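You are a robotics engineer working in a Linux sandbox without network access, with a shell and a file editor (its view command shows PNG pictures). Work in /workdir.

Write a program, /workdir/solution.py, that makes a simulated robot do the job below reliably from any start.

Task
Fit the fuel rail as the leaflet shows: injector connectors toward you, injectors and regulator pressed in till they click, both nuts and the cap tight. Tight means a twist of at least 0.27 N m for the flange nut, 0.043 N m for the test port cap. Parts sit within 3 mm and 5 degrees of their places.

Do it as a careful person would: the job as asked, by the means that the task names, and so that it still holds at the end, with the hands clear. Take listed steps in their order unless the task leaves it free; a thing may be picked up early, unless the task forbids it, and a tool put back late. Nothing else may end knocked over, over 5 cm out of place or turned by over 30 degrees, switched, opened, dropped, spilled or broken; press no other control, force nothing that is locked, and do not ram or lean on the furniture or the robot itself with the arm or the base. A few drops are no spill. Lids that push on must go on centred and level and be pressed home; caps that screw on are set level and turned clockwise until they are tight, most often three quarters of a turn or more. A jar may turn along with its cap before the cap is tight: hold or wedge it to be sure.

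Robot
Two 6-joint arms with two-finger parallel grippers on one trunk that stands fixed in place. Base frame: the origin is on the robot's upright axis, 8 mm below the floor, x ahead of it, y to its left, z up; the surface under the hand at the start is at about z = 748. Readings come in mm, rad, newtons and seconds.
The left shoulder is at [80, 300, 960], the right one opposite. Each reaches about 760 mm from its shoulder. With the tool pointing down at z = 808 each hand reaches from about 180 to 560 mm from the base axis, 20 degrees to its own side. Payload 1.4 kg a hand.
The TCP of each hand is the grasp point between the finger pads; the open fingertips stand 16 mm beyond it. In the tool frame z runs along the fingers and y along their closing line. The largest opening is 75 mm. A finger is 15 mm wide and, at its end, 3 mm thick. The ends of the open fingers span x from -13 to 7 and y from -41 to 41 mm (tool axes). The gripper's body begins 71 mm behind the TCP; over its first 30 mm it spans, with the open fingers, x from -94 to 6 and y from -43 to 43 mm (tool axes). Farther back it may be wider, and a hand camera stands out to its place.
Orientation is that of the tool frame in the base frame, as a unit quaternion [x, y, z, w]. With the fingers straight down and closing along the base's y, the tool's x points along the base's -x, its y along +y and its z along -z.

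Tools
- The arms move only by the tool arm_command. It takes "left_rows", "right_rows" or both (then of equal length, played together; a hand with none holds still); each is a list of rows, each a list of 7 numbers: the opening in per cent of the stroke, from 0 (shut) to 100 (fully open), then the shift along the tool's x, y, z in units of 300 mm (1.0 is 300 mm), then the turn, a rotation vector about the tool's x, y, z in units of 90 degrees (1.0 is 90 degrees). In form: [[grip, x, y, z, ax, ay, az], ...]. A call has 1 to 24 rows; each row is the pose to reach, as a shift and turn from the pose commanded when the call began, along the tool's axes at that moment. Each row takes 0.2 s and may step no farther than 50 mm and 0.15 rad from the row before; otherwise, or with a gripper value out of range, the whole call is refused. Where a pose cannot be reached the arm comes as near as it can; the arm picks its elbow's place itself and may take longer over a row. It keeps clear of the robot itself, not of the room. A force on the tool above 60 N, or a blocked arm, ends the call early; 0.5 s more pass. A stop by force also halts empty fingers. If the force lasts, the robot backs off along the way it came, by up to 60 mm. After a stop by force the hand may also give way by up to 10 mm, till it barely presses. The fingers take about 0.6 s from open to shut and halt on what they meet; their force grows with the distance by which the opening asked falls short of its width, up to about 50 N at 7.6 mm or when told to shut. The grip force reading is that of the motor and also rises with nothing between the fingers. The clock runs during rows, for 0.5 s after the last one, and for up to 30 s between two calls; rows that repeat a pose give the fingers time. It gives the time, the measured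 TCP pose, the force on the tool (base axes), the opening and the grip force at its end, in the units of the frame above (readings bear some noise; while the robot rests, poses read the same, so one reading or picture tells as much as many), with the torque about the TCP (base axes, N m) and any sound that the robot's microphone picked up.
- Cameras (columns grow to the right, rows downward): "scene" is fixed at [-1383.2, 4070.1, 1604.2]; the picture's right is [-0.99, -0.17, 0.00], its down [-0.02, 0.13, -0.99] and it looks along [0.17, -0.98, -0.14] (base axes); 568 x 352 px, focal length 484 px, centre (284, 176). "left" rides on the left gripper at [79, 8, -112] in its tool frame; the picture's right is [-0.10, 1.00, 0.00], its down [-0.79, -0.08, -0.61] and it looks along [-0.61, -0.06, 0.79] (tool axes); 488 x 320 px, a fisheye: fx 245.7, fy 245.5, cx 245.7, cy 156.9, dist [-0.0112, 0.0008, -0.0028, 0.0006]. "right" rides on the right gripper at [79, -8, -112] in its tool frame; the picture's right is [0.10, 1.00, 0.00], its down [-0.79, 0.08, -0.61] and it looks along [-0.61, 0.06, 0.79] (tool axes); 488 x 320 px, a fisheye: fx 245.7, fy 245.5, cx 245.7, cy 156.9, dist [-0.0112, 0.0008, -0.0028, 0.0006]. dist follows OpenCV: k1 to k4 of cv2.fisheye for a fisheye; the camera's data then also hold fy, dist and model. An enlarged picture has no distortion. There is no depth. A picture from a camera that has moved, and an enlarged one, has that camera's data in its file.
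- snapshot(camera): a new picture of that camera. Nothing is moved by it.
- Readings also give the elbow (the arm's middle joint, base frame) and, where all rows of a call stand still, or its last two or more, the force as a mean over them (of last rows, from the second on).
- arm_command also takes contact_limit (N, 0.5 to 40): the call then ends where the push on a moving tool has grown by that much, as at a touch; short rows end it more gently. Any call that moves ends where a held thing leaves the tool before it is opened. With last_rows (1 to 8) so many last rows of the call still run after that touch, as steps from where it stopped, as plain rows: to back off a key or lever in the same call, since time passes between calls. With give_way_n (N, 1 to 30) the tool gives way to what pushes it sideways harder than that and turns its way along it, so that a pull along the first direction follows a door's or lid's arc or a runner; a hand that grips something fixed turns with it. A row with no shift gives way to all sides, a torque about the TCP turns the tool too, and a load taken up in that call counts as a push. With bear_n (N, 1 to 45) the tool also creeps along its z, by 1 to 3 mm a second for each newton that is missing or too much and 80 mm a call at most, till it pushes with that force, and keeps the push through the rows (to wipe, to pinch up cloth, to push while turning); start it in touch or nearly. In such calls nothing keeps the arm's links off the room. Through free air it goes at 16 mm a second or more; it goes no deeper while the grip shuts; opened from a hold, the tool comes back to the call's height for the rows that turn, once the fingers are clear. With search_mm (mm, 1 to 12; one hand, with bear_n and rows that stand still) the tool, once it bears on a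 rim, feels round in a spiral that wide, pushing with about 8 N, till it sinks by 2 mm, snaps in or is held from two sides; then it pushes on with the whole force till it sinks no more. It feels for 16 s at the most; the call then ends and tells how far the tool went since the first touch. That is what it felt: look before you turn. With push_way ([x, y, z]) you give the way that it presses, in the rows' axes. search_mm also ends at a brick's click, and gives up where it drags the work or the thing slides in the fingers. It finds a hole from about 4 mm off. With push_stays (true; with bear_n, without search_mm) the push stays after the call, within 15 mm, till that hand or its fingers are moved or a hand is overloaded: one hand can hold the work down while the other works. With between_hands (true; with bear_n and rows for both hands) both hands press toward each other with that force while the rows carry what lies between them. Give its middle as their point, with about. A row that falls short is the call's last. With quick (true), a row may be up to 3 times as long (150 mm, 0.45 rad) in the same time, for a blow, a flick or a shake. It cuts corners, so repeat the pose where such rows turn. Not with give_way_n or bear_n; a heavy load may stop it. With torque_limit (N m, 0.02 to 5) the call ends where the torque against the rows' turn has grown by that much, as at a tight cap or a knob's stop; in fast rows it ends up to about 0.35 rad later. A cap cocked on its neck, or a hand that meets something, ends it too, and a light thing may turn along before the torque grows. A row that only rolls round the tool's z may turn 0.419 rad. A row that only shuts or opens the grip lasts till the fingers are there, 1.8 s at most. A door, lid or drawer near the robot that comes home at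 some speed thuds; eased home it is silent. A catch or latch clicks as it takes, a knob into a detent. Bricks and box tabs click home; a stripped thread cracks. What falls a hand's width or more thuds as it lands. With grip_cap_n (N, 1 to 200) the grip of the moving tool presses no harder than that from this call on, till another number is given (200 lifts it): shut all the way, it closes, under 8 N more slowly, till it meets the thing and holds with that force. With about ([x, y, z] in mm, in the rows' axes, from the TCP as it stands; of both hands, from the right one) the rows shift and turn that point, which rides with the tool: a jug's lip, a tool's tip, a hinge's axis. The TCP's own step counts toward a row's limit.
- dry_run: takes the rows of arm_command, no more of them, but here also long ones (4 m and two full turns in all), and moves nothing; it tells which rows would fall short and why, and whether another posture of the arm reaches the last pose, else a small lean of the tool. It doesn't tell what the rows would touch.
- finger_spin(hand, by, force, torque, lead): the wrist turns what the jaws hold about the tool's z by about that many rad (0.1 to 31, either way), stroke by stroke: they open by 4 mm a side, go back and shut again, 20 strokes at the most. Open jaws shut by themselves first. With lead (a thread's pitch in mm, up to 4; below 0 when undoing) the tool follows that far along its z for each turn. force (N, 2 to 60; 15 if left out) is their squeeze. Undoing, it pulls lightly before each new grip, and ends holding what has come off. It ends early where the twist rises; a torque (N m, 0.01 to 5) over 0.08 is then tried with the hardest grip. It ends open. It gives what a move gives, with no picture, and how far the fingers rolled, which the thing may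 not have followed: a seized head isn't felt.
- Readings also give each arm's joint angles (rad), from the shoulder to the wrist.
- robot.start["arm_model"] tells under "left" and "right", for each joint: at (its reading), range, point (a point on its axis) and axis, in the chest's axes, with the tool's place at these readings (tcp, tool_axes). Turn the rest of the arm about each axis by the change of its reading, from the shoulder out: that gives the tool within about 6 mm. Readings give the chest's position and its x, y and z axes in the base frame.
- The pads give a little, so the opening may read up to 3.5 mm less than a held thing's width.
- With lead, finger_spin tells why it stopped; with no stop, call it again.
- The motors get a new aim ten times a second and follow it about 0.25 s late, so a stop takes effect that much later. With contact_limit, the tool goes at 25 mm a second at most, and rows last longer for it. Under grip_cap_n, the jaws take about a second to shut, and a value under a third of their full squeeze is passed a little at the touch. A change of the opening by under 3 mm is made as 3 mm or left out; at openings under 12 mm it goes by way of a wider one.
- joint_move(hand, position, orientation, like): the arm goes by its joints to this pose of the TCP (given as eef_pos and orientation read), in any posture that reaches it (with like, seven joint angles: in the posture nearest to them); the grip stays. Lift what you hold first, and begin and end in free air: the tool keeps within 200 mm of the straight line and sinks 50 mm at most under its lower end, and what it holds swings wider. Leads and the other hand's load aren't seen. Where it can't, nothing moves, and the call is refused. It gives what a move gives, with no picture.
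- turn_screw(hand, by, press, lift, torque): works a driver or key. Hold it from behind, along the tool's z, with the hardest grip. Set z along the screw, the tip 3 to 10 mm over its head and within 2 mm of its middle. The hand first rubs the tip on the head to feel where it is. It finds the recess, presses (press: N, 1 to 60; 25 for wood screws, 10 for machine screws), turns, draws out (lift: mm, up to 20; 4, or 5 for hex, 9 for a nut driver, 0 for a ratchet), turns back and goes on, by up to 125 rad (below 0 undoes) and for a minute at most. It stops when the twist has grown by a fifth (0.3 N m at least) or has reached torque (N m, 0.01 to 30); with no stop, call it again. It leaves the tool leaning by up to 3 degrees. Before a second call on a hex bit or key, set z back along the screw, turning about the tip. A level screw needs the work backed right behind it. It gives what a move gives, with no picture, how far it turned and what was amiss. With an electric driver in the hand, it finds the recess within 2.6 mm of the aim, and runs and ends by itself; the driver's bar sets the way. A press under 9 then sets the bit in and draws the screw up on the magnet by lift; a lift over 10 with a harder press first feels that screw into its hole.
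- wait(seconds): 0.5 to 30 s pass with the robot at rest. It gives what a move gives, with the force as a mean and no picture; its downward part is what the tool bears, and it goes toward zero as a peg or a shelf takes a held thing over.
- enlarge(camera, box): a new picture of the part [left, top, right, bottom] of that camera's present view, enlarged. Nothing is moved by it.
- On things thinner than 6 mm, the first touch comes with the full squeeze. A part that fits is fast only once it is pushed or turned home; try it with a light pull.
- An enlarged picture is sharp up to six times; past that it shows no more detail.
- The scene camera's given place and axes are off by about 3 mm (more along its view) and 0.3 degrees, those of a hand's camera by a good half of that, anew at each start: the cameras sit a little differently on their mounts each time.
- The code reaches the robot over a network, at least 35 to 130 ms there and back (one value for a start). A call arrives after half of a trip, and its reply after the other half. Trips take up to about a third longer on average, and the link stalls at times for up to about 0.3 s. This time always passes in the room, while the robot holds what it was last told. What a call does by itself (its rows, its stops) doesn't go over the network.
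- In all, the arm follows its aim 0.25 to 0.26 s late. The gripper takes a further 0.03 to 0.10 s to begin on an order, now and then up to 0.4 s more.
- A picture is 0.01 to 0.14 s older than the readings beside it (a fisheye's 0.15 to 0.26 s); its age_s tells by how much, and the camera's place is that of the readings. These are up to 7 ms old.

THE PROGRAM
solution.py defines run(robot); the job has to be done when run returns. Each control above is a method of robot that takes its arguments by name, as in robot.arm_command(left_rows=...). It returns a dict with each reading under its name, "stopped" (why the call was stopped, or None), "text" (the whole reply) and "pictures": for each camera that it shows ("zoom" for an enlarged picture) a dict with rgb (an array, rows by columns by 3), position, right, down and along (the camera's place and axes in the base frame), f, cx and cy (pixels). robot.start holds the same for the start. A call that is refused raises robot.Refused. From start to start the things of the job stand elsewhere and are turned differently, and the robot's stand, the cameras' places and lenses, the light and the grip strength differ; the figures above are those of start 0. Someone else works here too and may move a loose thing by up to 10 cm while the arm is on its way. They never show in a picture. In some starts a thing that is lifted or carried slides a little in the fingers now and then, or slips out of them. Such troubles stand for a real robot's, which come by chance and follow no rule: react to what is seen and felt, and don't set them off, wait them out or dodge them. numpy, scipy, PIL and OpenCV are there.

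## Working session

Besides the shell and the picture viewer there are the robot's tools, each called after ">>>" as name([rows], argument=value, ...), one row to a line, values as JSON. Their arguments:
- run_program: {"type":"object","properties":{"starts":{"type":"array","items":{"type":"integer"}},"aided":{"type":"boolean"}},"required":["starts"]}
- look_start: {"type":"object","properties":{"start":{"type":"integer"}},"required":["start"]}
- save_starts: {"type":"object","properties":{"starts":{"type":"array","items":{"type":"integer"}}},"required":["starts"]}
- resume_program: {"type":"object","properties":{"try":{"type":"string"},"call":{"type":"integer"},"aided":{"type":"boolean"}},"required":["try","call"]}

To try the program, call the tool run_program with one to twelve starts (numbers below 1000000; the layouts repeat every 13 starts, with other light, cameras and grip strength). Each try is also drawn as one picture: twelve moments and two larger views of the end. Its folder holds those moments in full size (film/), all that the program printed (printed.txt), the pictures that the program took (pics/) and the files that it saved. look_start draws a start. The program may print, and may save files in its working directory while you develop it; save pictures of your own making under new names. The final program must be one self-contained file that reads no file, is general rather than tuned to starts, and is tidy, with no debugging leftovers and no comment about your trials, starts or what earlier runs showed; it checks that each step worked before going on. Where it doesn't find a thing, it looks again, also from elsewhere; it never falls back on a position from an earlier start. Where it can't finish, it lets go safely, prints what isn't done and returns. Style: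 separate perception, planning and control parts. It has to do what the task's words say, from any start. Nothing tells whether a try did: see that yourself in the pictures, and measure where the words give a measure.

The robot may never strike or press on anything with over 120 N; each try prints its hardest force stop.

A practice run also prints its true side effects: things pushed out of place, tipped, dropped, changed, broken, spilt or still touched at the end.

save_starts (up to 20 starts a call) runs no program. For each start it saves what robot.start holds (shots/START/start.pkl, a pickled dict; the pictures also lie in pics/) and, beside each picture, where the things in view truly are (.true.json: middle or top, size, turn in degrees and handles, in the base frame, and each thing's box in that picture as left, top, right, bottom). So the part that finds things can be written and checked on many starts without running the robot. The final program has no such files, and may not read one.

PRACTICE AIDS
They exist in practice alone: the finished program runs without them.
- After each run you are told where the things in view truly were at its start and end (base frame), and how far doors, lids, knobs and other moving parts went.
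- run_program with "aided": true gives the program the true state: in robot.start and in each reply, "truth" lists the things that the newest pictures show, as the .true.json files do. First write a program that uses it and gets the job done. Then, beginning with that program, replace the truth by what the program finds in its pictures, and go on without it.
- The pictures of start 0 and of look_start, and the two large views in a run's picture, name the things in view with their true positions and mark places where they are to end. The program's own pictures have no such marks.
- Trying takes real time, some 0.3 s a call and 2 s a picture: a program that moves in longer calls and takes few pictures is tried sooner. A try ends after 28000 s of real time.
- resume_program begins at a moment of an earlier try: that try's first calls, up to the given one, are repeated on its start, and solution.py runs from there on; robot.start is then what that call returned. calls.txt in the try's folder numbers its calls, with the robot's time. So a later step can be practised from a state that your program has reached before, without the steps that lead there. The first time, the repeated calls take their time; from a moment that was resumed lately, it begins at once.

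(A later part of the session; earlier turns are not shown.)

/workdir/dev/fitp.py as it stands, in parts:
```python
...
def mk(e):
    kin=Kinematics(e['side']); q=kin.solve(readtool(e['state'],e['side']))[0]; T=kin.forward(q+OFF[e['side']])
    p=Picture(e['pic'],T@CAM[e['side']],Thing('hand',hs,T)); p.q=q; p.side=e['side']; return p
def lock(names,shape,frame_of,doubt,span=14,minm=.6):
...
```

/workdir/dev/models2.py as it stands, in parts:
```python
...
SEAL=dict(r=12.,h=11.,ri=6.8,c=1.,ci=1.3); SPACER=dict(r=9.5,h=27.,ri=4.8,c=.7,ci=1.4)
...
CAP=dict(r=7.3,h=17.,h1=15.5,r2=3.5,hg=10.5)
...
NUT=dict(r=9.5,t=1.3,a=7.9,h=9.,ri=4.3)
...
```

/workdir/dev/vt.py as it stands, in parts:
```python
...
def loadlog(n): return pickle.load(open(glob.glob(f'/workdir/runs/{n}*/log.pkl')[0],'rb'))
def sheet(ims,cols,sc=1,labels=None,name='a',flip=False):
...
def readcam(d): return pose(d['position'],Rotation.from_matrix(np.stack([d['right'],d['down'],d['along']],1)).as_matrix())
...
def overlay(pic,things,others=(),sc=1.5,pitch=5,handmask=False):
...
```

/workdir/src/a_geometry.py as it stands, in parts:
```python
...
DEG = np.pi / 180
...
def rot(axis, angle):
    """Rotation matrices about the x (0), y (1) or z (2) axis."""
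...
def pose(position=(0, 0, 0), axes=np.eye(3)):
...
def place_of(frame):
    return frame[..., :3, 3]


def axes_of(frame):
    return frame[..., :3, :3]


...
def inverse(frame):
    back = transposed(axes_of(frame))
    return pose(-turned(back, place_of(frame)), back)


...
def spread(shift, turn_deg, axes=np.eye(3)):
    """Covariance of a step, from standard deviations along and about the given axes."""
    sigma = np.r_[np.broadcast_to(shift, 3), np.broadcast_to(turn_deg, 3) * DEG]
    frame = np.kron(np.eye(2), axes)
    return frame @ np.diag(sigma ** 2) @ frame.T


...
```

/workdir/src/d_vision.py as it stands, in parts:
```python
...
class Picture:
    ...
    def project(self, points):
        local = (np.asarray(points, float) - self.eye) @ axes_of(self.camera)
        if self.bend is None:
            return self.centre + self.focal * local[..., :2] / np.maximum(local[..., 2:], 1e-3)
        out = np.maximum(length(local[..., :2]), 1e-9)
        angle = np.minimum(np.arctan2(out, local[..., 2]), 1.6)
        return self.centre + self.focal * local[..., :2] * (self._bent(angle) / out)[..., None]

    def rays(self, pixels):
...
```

```bash
cd /workdir && cat dev/vt.py dev/dimfit.py dev/models0.py dev/models1.py dev/models2.py dev/fitp.py dev/arm2.py dev/exp2.py
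```

```text
import pickle,glob,sys,os,time
for f in sorted(glob.glob('/workdir/src/[a-d]_*.py')): exec(compile(open(f).read(),f,'exec'))
np.set_printoptions(precision=2,suppress=True,linewidth=170)
def loadlog(n): return pickle.load(open(glob.glob(f'/workdir/runs/{n}*/log.pkl')[0],'rb'))
def sheet(ims,cols,sc=1,labels=None,name='a',flip=False):
    out=[]
    for k,im in enumerate(ims):
        im=im[...,::-1] if im.ndim==3 else np.dstack([im]*3)
        if flip: im=im[::-1,::-1]
        im=cv2.resize(np.ascontiguousarray(im),None,fx=sc,fy=sc,interpolation=cv2.INTER_AREA if sc<1 else cv2.INTER_CUBIC)
        if labels is not None: cv2.putText(im,str(labels[k]),(3,14),0,.5,(0,255,255),1)
        out.append(im)
    H=max(i.shape[0] for i in out); W=max(i.shape[1] for i in out); rows=-(-len(out)//cols); M=np.zeros((rows*H,cols*W,3),np.uint8)
    for k,i in enumerate(out): M[k//cols*H:k//cols*H+i.shape[0],k%cols*W:k%cols*W+i.shape[1]]=i
    cv2.imwrite(f'/workdir/pics/{name}.png',M)
def readcam(d): return pose(d['position'],Rotation.from_matrix(np.stack([d['right'],d['down'],d['along']],1)).as_matrix())
def readtool(st,side): return pose(st[side+'_eef_pos'],Rotation.from_quat(st[side+'_orientation']).as_matrix())
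def overlay(pic,things,others=(),sc=1.5,pitch=5,handmask=False):
    im=cv2.resize(pic.rgb,None,fx=sc,fy=sc,interpolation=cv2.INTER_CUBIC)
    for t in things:
        tr=EdgeTrace(pic,t,[o for o in (*things,*others) if o is not t],pitch)
        for u,v in tr.pixels: cv2.circle(im,(int(((u+.5)*sc-.5)*16),int(((v+.5)*sc-.5)*16)),12,(255,0,0),-1,cv2.LINE_AA,4)
    if handmask:
        g=np.stack(np.meshgrid(np.arange(im.shape[1]),np.arange(im.shape[0])),-1).reshape(-1,2)
        m=np.isfinite(pic.hand.first_hit(pic.eye,pic.rays((g+.5)/sc-.5))).reshape(im.shape[:2]).astype(np.uint8)
        im[m!=cv2.erode(m,np.ones((2,2)))]=(0,255,0)
    return im
# offline joint fit of a parametric shape's dimensions and of per-stance poses; pictures may carry .extra (tuple passed first to build)
_counts={}; _mode=['free',0,()]
def _st(span):
    if _mode[0]=='frozen': n=_counts[_mode[2]][_mode[1]]; _mode[1]+=1
    else: n=max(2,int(span/.7)); _counts.setdefault(_mode[2],[]).append(n)
    return (np.arange(n)+.5)/n
Shape._stations=staticmethod(_st)
def dimfit(build,D,stances,blurs,fixed=(),dsig=1.5,verbose=True):
    """stances: list of dict(pics, thing(frame,scale), doubt, others, expected)"""
    names=[k for k in D if k not in fixed]; n=len(names); D0=dict(D)
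    extras={getattr(p,'extra',()) for st in stances for p in st['pics']}
    for blur in blurs:
        _counts.clear(); base={}; var={}
        for ex in extras:
            _mode[:]=['free',0,ex]; base[ex]=build(*ex,**D); var[ex]=[]
            for k in names:
                _mode[:]=['frozen',0,ex]; var[ex].append(build(*ex,**{**D,k:D[k]+.02}))
        _mode[:]=['free',0,None]
        stride=max(1,int(round(blur/2.5))); S=[]
        for st in stances:
            t=st['thing']; J=[];O=[];W=[];G=[];MM=[]
            st.setdefault('expected',t.frame)
            vp={}
            for p in st['pics']:
                ex=getattr(p,'extra',()); t.shape=base[ex]
                tr=EdgeTrace(p,t,st.get('others',()),3+blur/2)
                if len(tr.rows)<3: continue
                key=(tuple(p.eye),ex)
                if key not in vp: vp[key]=[v.edge_points(t.local(p.eye))[0] for v in var[ex]]
                Jd=np.stack([dot(t.point(v[tr.rows])-tr.points,tr.jacobian[:,:3])/.02 for v in vp[key]],1) if n else np.zeros((len(tr.rows),0))
                o,w=tr.peaks(int(np.ceil(3*blur/stride)),stride); J.append(np.hstack([tr.jacobian,Jd]));O.append(o);W.append(w);G.append(t.shape.edges[tr.rows,10]);MM.append(length(tr.jacobian[:,:3]))
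                p._smooth.clear()
            if J: S.append((st,np.vstack(J),np.vstack(O),np.vstack(W),np.concatenate(G),np.concatenate(MM)))
        dd=np.zeros(n); xs=[np.zeros(6) for _ in S]
        for sigma in blur*np.array([1.2,1,1,.8,.8,.7]):
            A=np.eye(n)/dsig**2; b=-np.array([D[k]-D0[k] for k in names])/dsig**2; keep=[]; stats=[]
            for (st,J,O,W,G,MM),x in zip(S,xs):
                mis=O-(J@np.r_[x,dd])[:,None]; v=W**2*np.exp(-.5*(mis/sigma)**2); v/=v.sum(1,keepdims=True)+.08
                H=J.T@(J*v.sum(1)[:,None])/(2*sigma)**2; g=J.T@(v*O).sum(1)/(2*sigma)**2; K=np.linalg.inv(st['doubt'])
                st['info']=H[:6,:6]; st['match']=v.sum(1).mean(); st['count']=len(J)
                Hi=np.linalg.inv(H[:6,:6]+K); g6=g[:6]-K@difference(st['thing'].frame,st['expected'])
                A+=H[6:,6:]-H[6:,:6]@Hi@H[:6,6:]; b+=g[6:]-H[6:,:6]@Hi@g6; keep.append((Hi,g6,H[:6,6:]))
                stats.append(np.c_[G,v.sum(1),(v*mis).sum(1)/MM,(v*mis**2).sum(1)/MM**2])
            dd=np.linalg.solve(A,b); xs=[Hi@(g6-B@dd) for Hi,g6,B in keep]
        for (st,*_),x in zip(S,xs): st['thing']=st['thing'].at(nudged(st['thing'].frame,x))
        for k,d in zip(names,dd): D[k]+=d
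        if verbose: print('blur',blur,'match %.3f'%np.mean([s[0]['match'] for s in S]),'max dd %.2f'%(np.abs(dd).max() if n else 0),end=' | ')
    sd=np.sqrt(np.diag(np.linalg.inv(A)))
    if n: print('\ndict('+','.join(f'{k}={D[k]:.2f}' for k in D)+')'); print('weak:',[(k,round(float(s),2)) for k,s in zip(names,sd) if s>.1])
    for st in stances: st['thing'].shape=build(*getattr(st['pics'][0],'extra',()),**D)
    return D,np.vstack(stats)
def groupstats(stats):
    for g in np.unique(stats[:,0]):
        s=stats[stats[:,0]==g]; w=s[:,1].sum()+1e-9
        print('g%d n%d m%.2f b%.2f s%.2f'%(g,len(s),s[:,1].mean(),s[:,2].sum()/w,np.sqrt(s[:,3].sum()/w)),end=' | ')
    print()
MD=dict(pitch=91.,bz=71.2,br=17.,cr=12.6,cz=65.,hr=7.2,sx=44.3,sz=154.8,pz=111.6,pr=9.,pr0=14.,sr=4.,f0=-38.,f1=-26.,fz=60.,b0=92.,b1=104.,bwz=58.,wy=170.,wyb=166.,hz=31.5,hrad=16.,rr=21.,rz=31.5,cf=-63.4,cb=131.8,cy=202.4,tf=-52.1,tb=122.,ty=191.9,tr=8.5,tz=7.,plate=6.,kz=46.,kr=4.5)
def manifold_shape(pitch,bz,br,cr,cz,hr,sx,sz,pz,pr,pr0,sr,f0,f1,fz,b0,b1,bwz,wy,wyb,hz,hrad,rr,rz,cf,cb,cy,tf,tb,ty,tr,tz,plate,kz,kr):
    s=Shape()
    s.block((cf,-cy,0),(cb,cy,plate)); s.loop(np.array([(cf,-cy,plate),(cb,-cy,plate),(cb,cy,plate),(cf,cy,plate)]))
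    for x0,x1,z,w in ((f0,f1,fz,wy),(b0,b1,bwz,wyb)):
        s.block((x0,-w,plate),(x1,w,z))
        for x in (x0,x1):
            s.line((x,-w+10,z),(x,w-10,z))
            for y in (-w,w): s.line((x,y,plate+10),(x,y,z-10))
    for k in (1.5,.5,-.5,-1.5):
        y=k*pitch
        s.lathe((0,y,0),Z,[(br,rz,'|'),(br,bz,'o'),(cr,bz,'o'),(cr,cz,''),(hr,cz,'o'),(hr,rz+rr,'')])
        s.lathe((0,y,rz),X,[(rr,f1,'|'),(rr,b0,'')])
        s.circle(np.array([f0,y,hz]),X,hrad)
    for y in (-pitch,pitch):
        s.lathe((sx,y,0),Z,[(pr0,plate,'|'),(pr,pz,'o'),(sr,pz,'|'),(sr,sz,'o'),(0,sz,'')])
    for y in (-pitch,0,pitch): s.circle(np.array([f0,y,kz]),X,kr)
    for x in (tf,tb):
        for y in (-ty,ty): s.lathe((x,y,0),Z,[(tr,plate,''),(tr,tz,'o'),(0,tz+6,'')])
    return s
def hand_shape(width):
    s=Shape()
    for sg in (-1,1):
        s.hull([(x,sg*(width/2+y),z) for z,x0,x1,y0,y1 in [(17,-6,8,-1,4.5),(-62,-80,9,-1,26)] for x in (x0,x1) for y in (y0,y1)])
    s.hull([(x,y,z) for x in (-95,8) for y in (-70,70) for z in (-58,-250)])
    return s
MD=dict(pitch=91.00,bz=73.60,br=17.57,cr=13.65,cr2=12.6,cd=1.5,cz=68.56,hr=7.02,hr2=8.1,hd=1.2,sx=45.02,sz=156.69,sr2=3.2,pz=113.60,pr=10.20,pr0=13.97,sr=4.03,f0=-38.64,f1=-25.86,fz=60.04,ch=1.,b0=90,b1=103,wy=178.,hz=33.,hrad=16.,rr=21.96,cf=-64.66,cb=134.24,cy=203.31,tf=-51.18,tb=122.52,ty=192.75,tr=8.5,tz=7.,plate=6.00,kz=49.60,kr=4.38,pc=1.,gz=68.6)
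def manifold_shape(pitch,bz,br,cr,cr2,cd,cz,hr,hr2,hd,sx,sz,sr2,pz,pr,pr0,sr,f0,f1,fz,ch,b0,b1,wy,hz,hrad,rr,cf,cb,cy,tf,tb,ty,tr,tz,plate,kz,kr,pc,gz):
    s=Shape()
    s.hull([(x,y,z) for z,c in((0,0),(plate-pc,0),(plate,pc)) for x in (cf+c,cb-c) for y in (-cy+c,cy-c)])
    for z,c in ((plate,pc),(plate-pc,0),(0,0)): s.loop(np.array([(cf+c,-cy+c,z),(cb-c,-cy+c,z),(cb-c,cy-c,z),(cf+c,cy-c,z)]))
    for x0,x1 in ((f0,f1),(b0,b1)):
        s.hull([(x,y,z) for z,c,e in((plate,0,0),(fz-8,0,0),(fz-ch,0,4),(fz,ch,9)) for x in (x0+c,x1-c) for y in (-wy+e,wy-e)])
        for x,sg in ((x0,1),(x1,-1)):
            s.line((x+sg*ch,-wy+10,fz),(x+sg*ch,wy-10,fz)); s.line((x,-wy+10,fz-ch),(x,wy-10,fz-ch))
            s.line((x,-wy+10,plate),(x,wy-10,plate))
            for y in (-wy,wy): s.line((x+sg*ch/2,y,plate+10),(x+sg*ch/2,y,fz-10))
    for k in (1.5,.5,-.5,-1.5):
        y=k*pitch
        s.lathe((0,y,0),Z,[(br,hz,''),(br,hz+rr-6,'|'),(br,gz,'o|'),(br,bz,'o'),(cr,bz,'o'),(cr2,bz-cd,'o'),(cr2,cz,'o'),(hr2,cz,'o'),(hr,cz-hd,'o'),(hr,hz+rr,'')])
        s.lathe((0,y,hz),X,[(rr,f1,'o|'),(rr,b0,'o')])
        s.circle(np.array([f0,y,hz]),X,hrad)
    for y in (-pitch,pitch):
        s.lathe((sx,y,0),Z,[(pr0,plate,''),(pr0+(pr-pr0)*.45,plate+(pz-plate)*.45,'|'),(pr,pz,'o'),(sr,pz,'o|'),(sr,sz-1,''),(sr2,sz,'o'),(0,sz,'')])
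    for y in (-pitch,0,pitch): s.circle(np.array([f0,y,kz]),X,kr)
    for x in (tf,tb):
        for y in (-ty,ty): s.lathe((x,y,0),Z,[(tr,plate,''),(tr,tz,'o'),(5.5,tz,''),(5.5,tz+4,''),(0,tz+4,'')])
    return s
O=(0,0,0)
def ring(r,h,ri,c,ci):
    s=Shape(); s.lathe(O,Z,[(ri,ci,'o'),(ri+ci,0,''),(r-c,0,''),(r,c,'o|'),(r,h-c,'o'),(r-c,h,'o'),(ri+ci,h,'o'),(ri,h-ci,'o'),(ri,ci,'')]); return s
SEAL=dict(r=12.,h=11.,ri=6.8,c=1.,ci=1.3); SPACER=dict(r=9.5,h=27.,ri=4.8,c=.7,ci=1.4)
def cap(r,h,h1,r2,hg):
    s=Shape(); s.lathe(O,Z,[(0,0,''),(r,0,'o|'),(r,hg,'o|'),(r,h1,'o'),(r2,h-.3,''),(0,h,'')]); return s
CAP=dict(r=7.3,h=17.,h1=15.5,r2=3.5,hg=10.5)
def nut(r,t,a,h,ri):
    s=Shape(); s.lathe(O,Z,[(ri,0,''),(r,0,'o'),(r,t,'o'),(ri,t,'')]); s.circle(Z*h,Z,ri)
    c=np.array([[a*np.cos(k*np.pi/3),a*np.sin(k*np.pi/3),0] for k in range(6)])
    s.hull(np.vstack([c+Z*t,c+Z*h])); s.loop(c+Z*h); s.loop(c+Z*t)
    for p in c: s.line(p+Z*t,p+Z*h)
    return s
NUT=dict(r=9.5,t=1.3,a=7.9,h=9.,ri=4.3)
def reg(r0,rs,z1,z2,rb0,rb,z3,z4,rf,z5,z6,rt,z7,rn,z8,rn2,h):
    s=Shape(); s.lathe(O,Z,[(0,0,''),(r0,0,'o|'),(rs,z1,'|'),(rs,z2,'o'),(rb0,z2,'|'),(rb,z3,'o|'),(rb,z4,'o'),(rf,z4,'o|'),(rf,z5,'o'),(rb,z5,'o|'),(rb,z6,'|'),(rt,z7,'o'),(rn,z7,'|'),(rn,z8,''),(rn2,z8,'|'),(rn,h,'o'),(0,h,'')]); return s
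REG=dict(r0=3.8,rs=6.,z1=4.,z2=12.,rb0=13.,rb=17.5,z3=15.,z4=24.,rf=20.,z5=28.,z6=39.,rt=13.5,z7=44.,rn=2.,z8=53.,rn2=2.7,h=57.)
def inj(r0,rn,z1,z2,rb0,rb,z3,z4,z5,rt,z6,ri,z7,ro,z8,z9,rh,h,cx,cy,c0,c1,ct,cc):
    s=Shape(); s.lathe(O,Z,[(0,0,''),(r0,0,'o|'),(rn,z1,'|'),(rn,z2,'o'),(rb0,z2,'o'),(rb,z3,'o|'),(rb,z4,'o|'),(rb,z5,'|'),(rt,z6,'o'),(ri,z6,'o|'),(ri,z7,'o|'),(ro,z8,'|'),(ri,z9,'o|'),(rh,h,'o'),(0,h,'')])
    sec=lambda x,c:np.array([(-x,y*(cy-c),z+ct*(x-10)/19) for y,z in((-1,c0+c),(1,c0+c),(1,c1-c),(-1,c1-c))])
    s.hull(np.vstack([sec(5,cc),sec(cx,cc)])); s.loop(sec(cx,0))
    for a,b in zip(sec(10,0),sec(cx-1,0)): s.line(a,b)
    return s
INJ=dict(r0=3.8,rn=6.2,z1=5.,z2=19.,rb0=9.5,rb=11.,z3=20.5,z4=36.5,z5=55.5,rt=8.,z6=60.,ri=5.8,z7=70.,ro=7.3,z8=72.,z9=75.5,rh=4.5,h=79.,cx=29.,cy=9.,c0=43.,c1=56.,ct=0.,cc=.1)
def rail(w,c,z0,z1,yl,yr,rc,hc,sy,sr,sri,sz,py,pr,pz,ph,pa,sx,tr,th,tw,tz,bl,br,bz):
    s=Shape()
    sec=lambda y,e=0:np.array([(x,y,z) for x,z in((-w+e,z0+c),(-w+e,z1-c),(-w+c,z1-e),(w-c,z1-e),(w-e,z1-c),(w-e,z0+c),(w-c,z0+e),(-w+c,z0+e))])
    s.hull(np.vstack([sec(yr+3),sec(yl-3),sec(yr,3),sec(yl,3)]))
    for a,b in zip(sec(yr+4),sec(yl-4)): s.line(a,b)
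    for y in (yl,yr): s.loop(np.array([(-w+c,y,z0+c),(-w+c,y,z1-c),(w-c,y,z1-c),(w-c,y,z0+c)]))
    for k in(1.5,.5,-.5,-1.5): s.lathe((0,91*k,0),Z,[(0,0,''),(rc,0,'o|'),(rc,hc,'o'),(7,hc,''),(7,z0,'')])
    s.lathe((0,sy,0),Z,[(sr,z1,'o|'),(sr,sz,'o'),(sri+1,sz,'o'),(sri,sz-1,'o'),(sri,z1,'')])
    s.lathe((0,py,0),Z,[(pa,z1,'|'),(pa,ph,''),(pr,ph,'o|'),(pr,pz,'o'),(0,pz+.5,'')])
    s.lathe((0,yl,(z0+z1)/2),Y,[(8,0,''),(8,5,''),(br,5,'|'),(br,bl-6,''),(br+1,bl-6,'|'),(br-.7,bl,'o'),(0,bl,'')])
    for y in(-91,91):
        a=np.linspace(-80,80,9)*DEG; o=np.array([(w,y-tw,tz)]+[(sx+tr*np.cos(t),y+tr*np.sin(t),tz) for t in a]+[(w,y+tw,tz)])
        for p,q in zip(o[:-1],o[1:]): s.line(p,q)
        s.hull(np.vstack([o,o-3*Z])); s.circle(np.array([sx,y,tz]),Z,th)
    return s
RAIL=dict(w=11.,c=3.5,z0=14.,z1=34.,yl=178.,yr=-179.,rc=11.,hc=12.,sy=-163.,sr=10.5,sri=7.,sz=46.,py=160.,pr=4.,pz=49.,ph=39.,pa=6.5,sx=45.1,tr=12.5,th=5.3,tw=19.,tz=20.,bl=26.,br=4.5,bz=0)
exec(open('/workdir/dev/vt.py').read()); exec(open('/workdir/dev/models0.py').read()); exec(open('/workdir/dev/models2.py').read()); exec(open('/workdir/dev/dimfit.py').read())
P=[e for e in loadlog('013') if e['kind']=='pic']; hs=hand_shape(75); U=np.array([1,1,1,57.3,57.3,57.3])
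CAM={'left':pose([79.85+2.83,6.3+.43,-112.6-2.62],[[-0.0962,-0.7878,-0.6083],[0.9954,-0.0759,-0.0591],[0.0004,-0.6112,0.7915]]),'right':pose([79.25-2.17,-6.4-3,-113.6+2.2],[[0.0982,-0.7868,-0.6094],[0.9952,0.0779,0.0597],[0.0005,-0.6123,0.7906]])}
for c in CAM.values(): c[:3,:3]=Rotation.from_matrix(c[:3,:3]).as_matrix()
OFF={'left':np.array([-1.6,.4,-.4,-.1,.75,2.83])*DEG,'right':np.array([-1.1,.3,0,2.9,-.86,1.74])*DEG}
if os.path.exists('/workdir/dev/off0.pkl'): OFF=pickle.load(open('/workdir/dev/off0.pkl','rb'))
def mk(e):
    kin=Kinematics(e['side']); q=kin.solve(readtool(e['state'],e['side']))[0]; T=kin.forward(q+OFF[e['side']])
    p=Picture(e['pic'],T@CAM[e['side']],Thing('hand',hs,T)); p.q=q; p.side=e['side']; return p
def lock(names,shape,frame_of,doubt,span=14,minm=.6):
    G={}
    for e in P:
        if e['name'] in names: G.setdefault((e['stance'],tuple(place_of(frame_of(e)))),[]).append(e)
    ST=[]
    for key,E in G.items():
        pics=[mk(e) for e in E]; t=Thing('p',shape,frame_of(E[0]))
        c=[fit_edges(u,pics,doubt,blurs=(8,5,3,2)) for u in (slide_onto_edges(t,pics[0],span,keep=3) if span else [t])]; b=max(c,key=lambda f:f.match)
        if b.count>40 and b.match>minm: ST.append(dict(pics=pics,thing=b.thing,doubt=doubt,truth=t.frame,expected=b.thing.frame))
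    print(names,len(ST),'of',len(G)); return ST
if __name__=='__main__':
    from scipy.optimize import least_squares
    obs=[]
    for n,b,D,h in(('seal',ring,SEAL,5.5),('spacer',ring,SPACER,13.5),('cap',cap,CAP,8.5),('nut',nut,NUT,4.5)):
        ST=lock([n],b(**D),lambda e:pose(np.array(e['at'])-[0,0,h],rot(2,3*DEG)),spread(3,[1,1,20]))
        for s in ST: obs.append((s['pics'][0],s['pics'][0].project(s['thing'].place),place_of(s['truth'])))
    D,F=pickle.load(open('/workdir/dev/fit4.pkl','rb')); P9=[e for e in loadlog('009') if e['kind']=='pic']
    mo=[(mk(P9[i+1]),inverse(readcam(P9[i+1]['pic']))@fr) for i,fr,_ in F]
    def res(x,raw=False):
        off={'left':x[:6],'right':x[6:12]}; M=pose(x[12:15],rot(2,x[15])); a=[];b=[]
        for p,uv,X0 in obs:
            p.camera=Kinematics(p.side).forward(p.q+off[p.side])@CAM[p.side]; a.append((p.project(X0)-uv)/p.focal*length(X0-p.eye))
        for p,CM in mo: b.append(difference(Kinematics(p.side).forward(p.q+off[p.side])@CAM[p.side]@CM,M)*U)
        return (np.array(a),np.array(b)) if raw else np.r_[np.ravel(a)/.8,np.ravel(np.array(b)/[.8,.8,.8,.15,.15,.15])]
    r=least_squares(res,np.r_[OFF['left'],OFF['right'],517,-61,748,.014],loss='cauchy',x_scale='jac'); a,b=res(r.x,True)
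    print(r.x[:12]*57.3,r.x[12:],1.48*np.median(np.abs(a),0),1.48*np.median(np.abs(b),0))
    pickle.dump({'left':r.x[:6],'right':r.x[6:12]},open('/workdir/dev/off0.pkl','wb'))

import pickle
LOG=[]
_p=print
def print(*a,**k):
    with open('dbg.txt','a') as f: _p(*a,**k,file=f)
np.set_printoptions(precision=2,suppress=True,linewidth=170)
DOWN=np.array([[-1.,0,0],[0,1,0],[0,0,-1]]); U=np.array([1,1,1,57.3,57.3,57.3])
class Arm:
    def __init__(s,robot,side):
        s.r=robot; s.side=side; s.last=robot.start; s.k=Kinematics(side); s.cmd=s.meas(); s.g=100
    def meas(s): return pose(s.last[s.side+'_eef_pos'],Rotation.from_quat(s.last[s.side+'_orientation']).as_matrix())
    def q(s):
        qj=np.array(s.last[s.side+'_joint angles']); sg=s.k.sign
        return np.array([-sg*qj[0],qj[1],qj[3]-np.pi/2,qj[4],sg*(qj[5]-np.pi/2),-sg*qj[6]])
    def force(s): return np.array(s.last.get(s.side+'_mean force',s.last[s.side+'_force']))
    def send(s,P,g=None,tag=None,**kw):
        g=s.g if g is None else g
        rel=inverse(s.cmd)@np.array(P)
        rows=[[float(x) for x in (g,*place_of(r)/300,*rotation_vector(axes_of(r))/(np.pi/2))] for r in rel]
        s.last=s.r.arm_command(**{s.side+'_rows':rows},**kw); s.cmd,s.g=P[-1],g
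        LOG.append(dict(kind='move',side=s.side,cmd=s.cmd,tag=tag,**{k:v for k,v in s.last.items() if k not in('pictures',)}))
        if s.last['stopped'] or 'out of reach' in s.last['text']:
            print('STOPPED',s.last['stopped'],s.last['text'].split('\n')[0]); s.cmd=s.meas()
    def move(s,T,g=None,hold=2,step=40,**kw):
        a,_=s.k.solve(s.cmd); b,m=s.k.solve(T)
        if m<0: print('unreachable',place_of(T)); return False
        n=1
        while True:
            P=s.k.forward(a+(b-a)*np.linspace(0,1,n+1)[:,None]); d=difference(P[1:],P[:-1])
            if length(d[:,:3]).max()<step and length(d[:,3:]).max()<.13: break
            n+=1
        P=list(P[1:])+[P[-1]]*hold
        for i in range(0,len(P),24): s.send(P[i:i+24],g,**kw)
        return True
    def extra(s): return ' / '.join(l for l in s.last['text'].split('\n') if not re.match(r'(t:|left|right|chest)',l))
CAM={'left':pose([79.7,6.2,-112.7],[[-0.0962,-0.7878,-0.6083],[0.9954,-0.0759,-0.0591],[0.0004,-0.6112,0.7915]]),'right':pose([79.3,-6.3,-113.7],[[0.0982,-0.7868,-0.6094],[0.9952,0.0779,0.0597],[0.0005,-0.6123,0.7906]])}
for c in CAM.values(): c[:3,:3]=Rotation.from_matrix(c[:3,:3]).as_matrix()
OFF={'left':np.array([-1.6,.4,-.4,-.1,.75,2.83])*DEG,'right':np.array([-1.1,.3,0,2.9,-.86,1.74])*DEG}
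def truecam(A,T): return A.k.forward(A.k.solve(T)[0]+OFF[A.side])@CAM[A.side]
def look(A,P,az,el,dist):
    best=None
    for off in (-.3,-.15,-.42):
      for roll in (0,20,-20,40,-40,60,-60,90,-90,120,-120):
        a,e,r=np.radians([az,el,roll]); d=np.array([np.cos(e)*np.cos(a),np.cos(e)*np.sin(a),-np.sin(e)]); right=np.array([-np.sin(a),np.cos(a),0])
        T=pose(P-d*dist,np.stack([right,np.cross(d,right),d],1)@rot(2,r)@rot(0,off))@inverse(CAM[A.side])
        q,m=A.k.solve(T)
        pts=carry(T,[[x,y,z] for x,z in((6,16),(-95,-55),(10,-55),(90,-110),(-44,-160)) for y in(-62,62)])
        low=np.where((pts[:,0]>440)&(np.abs(pts[:,1]+60)<230),925,np.where(pts[:,1]<-430,915,825))
        if m>.08 and (pts[:,2]>low).all() and pts[:,0].max()<730: return A.k.forward(q-OFF[A.side])
def shot(A,P,size,**tags):
    c=truecam(A,A.meas()); l=(P-place_of(c))@axes_of(c); r=np.hypot(*l[:2]); th=np.arctan2(r,l[2]); u,v=np.array([245.7,156.9])+245.6*th*l[:2]/r
    h=np.clip(size/2/length(l)*245,33,150); u=np.clip(u,h,488-h); v=np.clip(v,h,320-h)
    r=A.r.enlarge(camera=A.side,box=[int(x) for x in(u-h,v-h,u+h,v+h)])
    LOG.append(dict(kind='pic',side=A.side,pic=r['pictures']['zoom'],truth=r.get('truth'),state={k:v for k,v in A.last.items() if k not in('pictures','truth')},**tags))
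def run(robot):
    AR={s:Arm(robot,s) for s in('left','right')}
    jobs=[('left',[('seal',[448,273,783],45),('seal',[384,270,783],45),('iblock',[482,236,770],330)]),('left',[('inj',[504,381,759],105)]),('left',[('inj',[665,383,759],105),('inj',[682,211,759],105)]),
      ('left',[('railL',[400,90,780],130),('tabL',[425,42,785],110)]),('right',[('railR',[418,-195,780],130),('tabR',[440,-138,785],110),('rail',[411,-49,773],420)]),
      ('right',[('spacer',[414,-302,783],50),('nut',[417,-371,774],40),('nut',[481,-368,774],40),('cap',[550,-365,778],40),('pblock',[511,-332,765],330)]),('right',[('reg',[384,-466,768],85),('driver',[555,-490,810],200)])]
    for side,items in jobs:
        A=AR[side]; P=np.array(items[0][1],float); n=0
        for az,el in((0,85),(0,55),(0,30),(50,45),(-50,45),(85,30),(-85,30),(90,60),(-90,60),(140,65),(-140,65),(30,18),(-30,18)):
            for dist in(210,250,300,360):
                T=look(A,P,az,el,dist)
                if T is not None: break
            if T is None: continue
            mid=A.k.forward((A.k.solve(T)[0]+A.k.solve(A.cmd)[0])/2); mid[2,3]=max(mid[2,3],min(mid[2,3]+60,990))
            A.move(mid,hold=0); A.move(T); n+=1
            for name,p,size in items: shot(A,np.array(p,float),size,name=name,at=p,stance=(side,items[0][0],az,el))
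        print(items[0][0],n); A.move(pose([380,330*A.k.sign,980],DOWN))
    pickle.dump(LOG,open('log.pkl','wb'))
```

View /workdir/pics/o1.png

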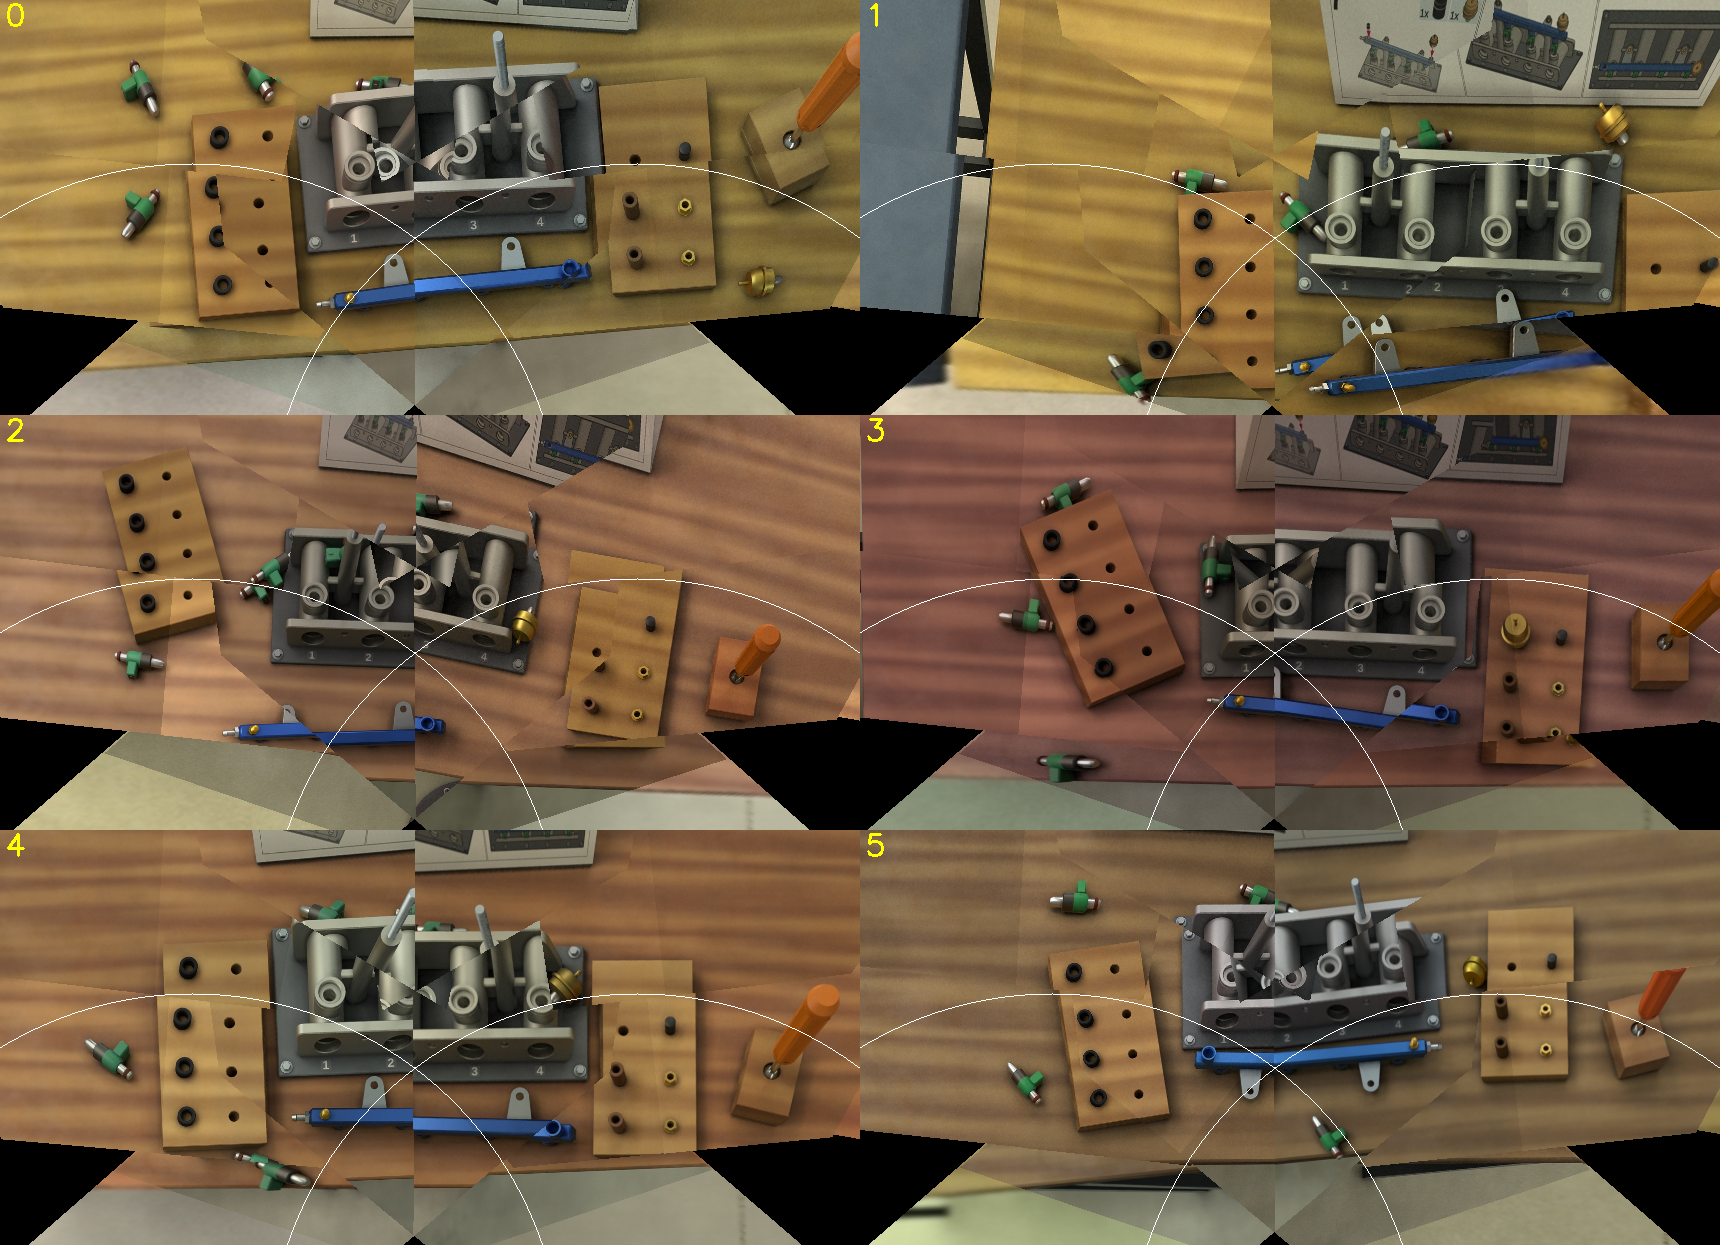

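View /workdir/pics/o2.png

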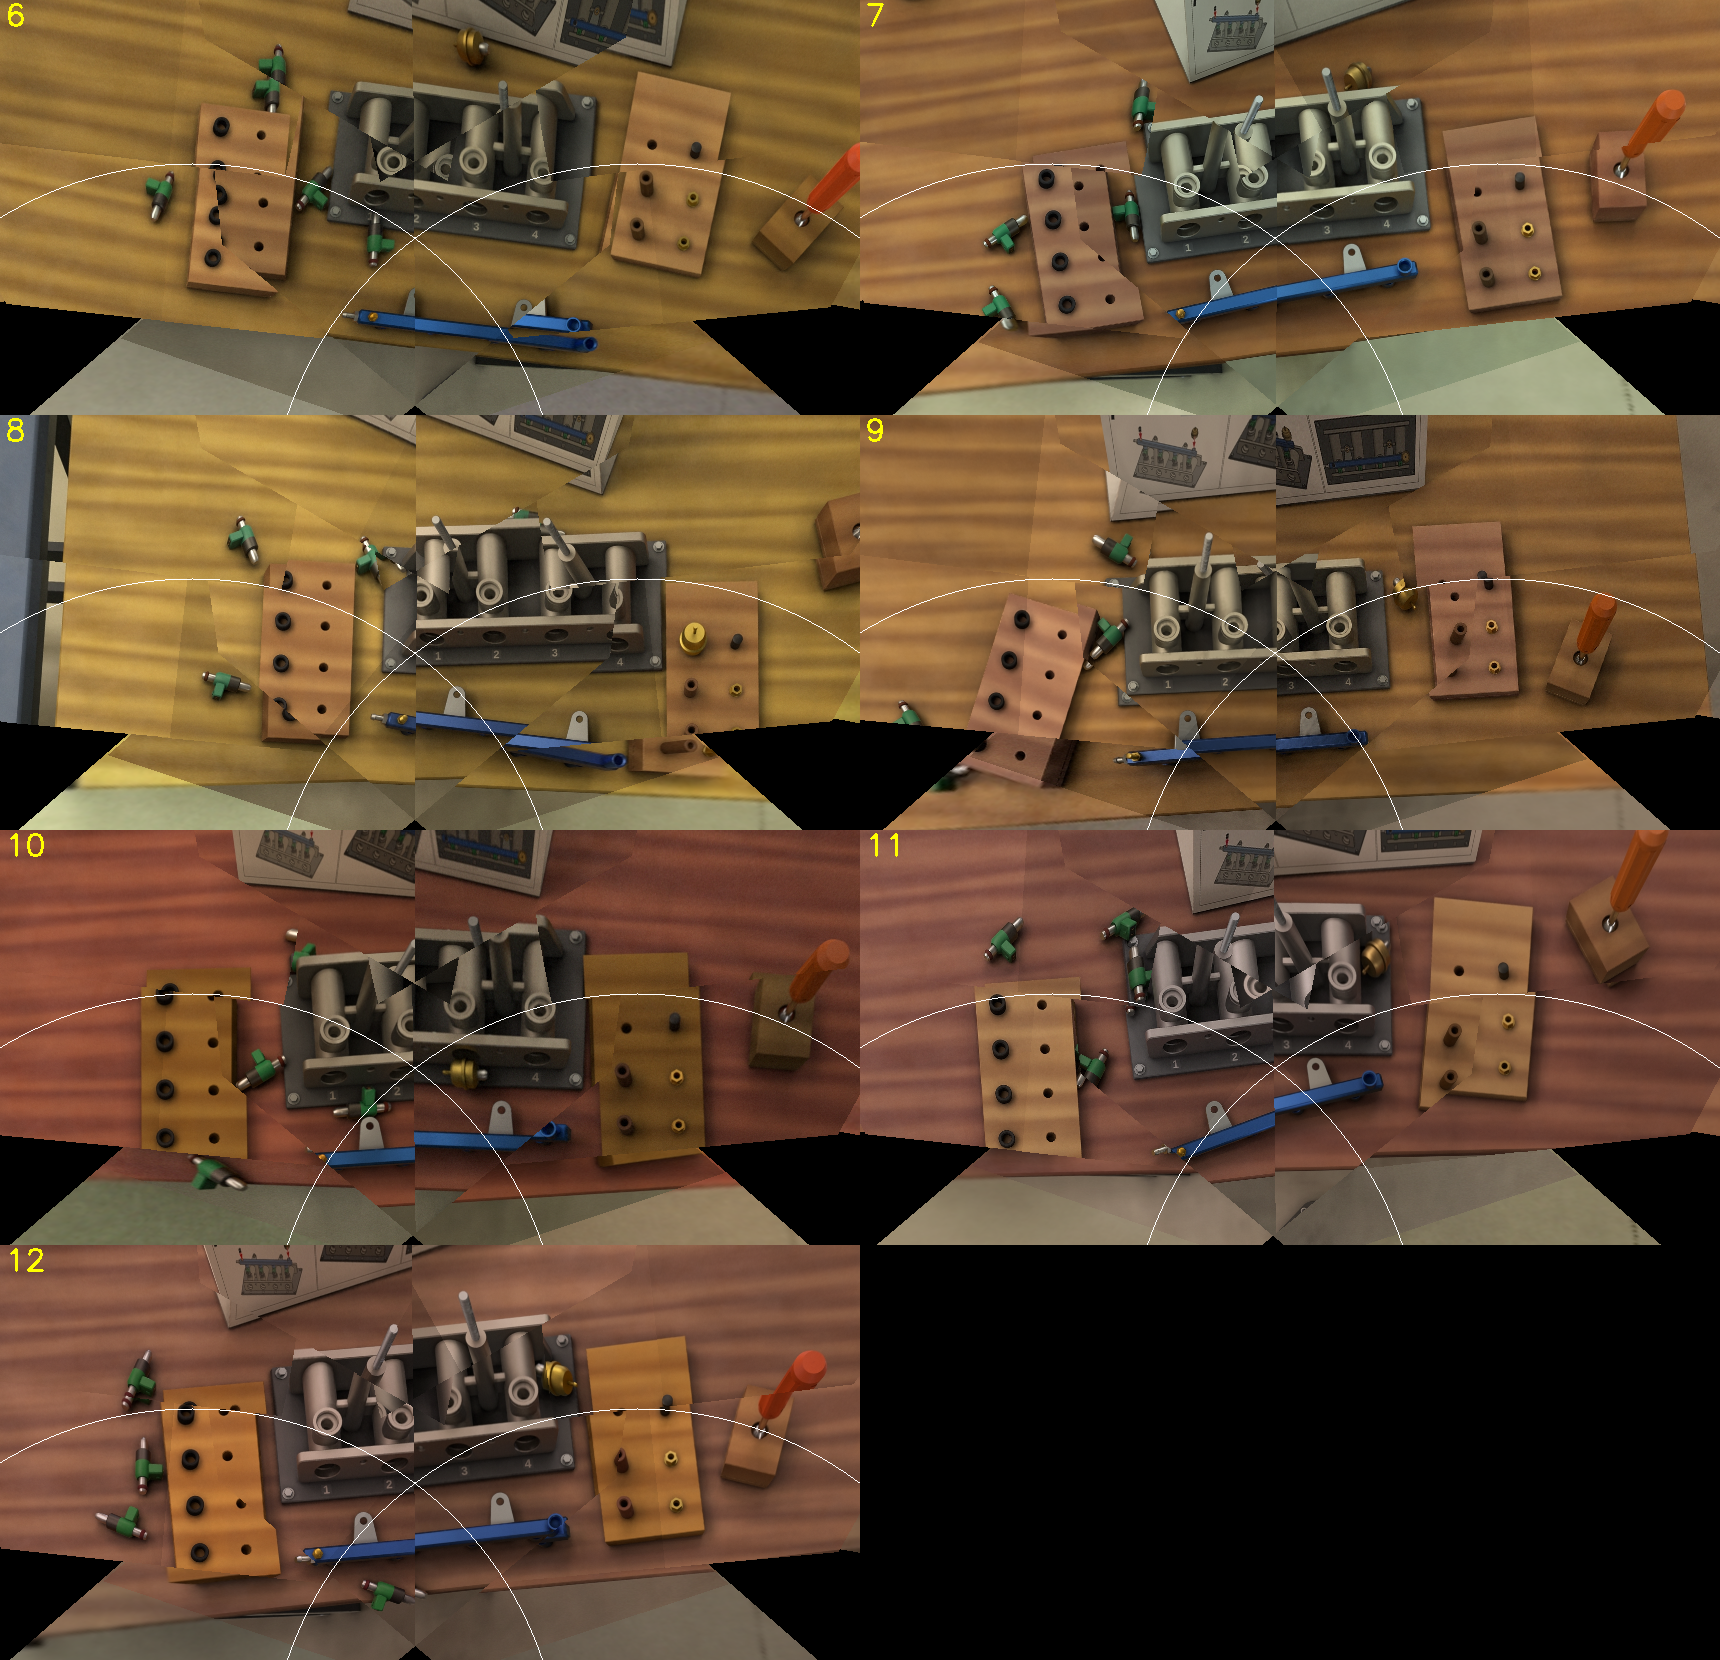

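```bash
cd /workdir && rm -f dev/off0.pkl && cat > dev/fitp2.py <<'EOF'
__name__='x'; exec(open('/workdir/dev/fitp.py').read())
from scipy.optimize import least_squares
obs=[]
for n,b,D,h in(('seal',ring,SEAL,5.5),('spacer',ring,SPACER,13.5),('cap',cap,CAP,8.5),('nut',nut,NUT,4.5)):
    ST=lock([n],b(**D),lambda e:pose(np.array(e['at'])-[0,0,h],rot(2,3*DEG)),spread(3,[1,1,20]),span=20)
    for s in ST: obs.append((s['pics'][0],s['pics'][0].project(s['thing'].place),place_of(s['truth']),n,s['thing']))
D,F=pickle.load(open('/workdir/dev/fit4.pkl','rb')); P9=[e for e in loadlog('009') if e['kind']=='pic']
mo=[(mk(P9[i+1]),inverse(readcam(P9[i+1]['pic']))@fr) for i,fr,_ in F]
pickle.dump(([(p.side,p.q,p.rays(uv)@axes_of(p.camera),X0,n) for p,uv,X0,n,_ in obs],[(p.side,p.q,CM) for p,CM in mo]),open('/workdir/dev/obs0.pkl','wb'))
sheet([overlay(p,[t],sc=.35,pitch=10) for p,uv,X0,n,t in obs],10)
EOF
python dev/fitp2.py
```

```text
['seal'] 24 of 24
['spacer'] 7 of 10
['cap'] 5 of 10
['nut'] 11 of 20
```

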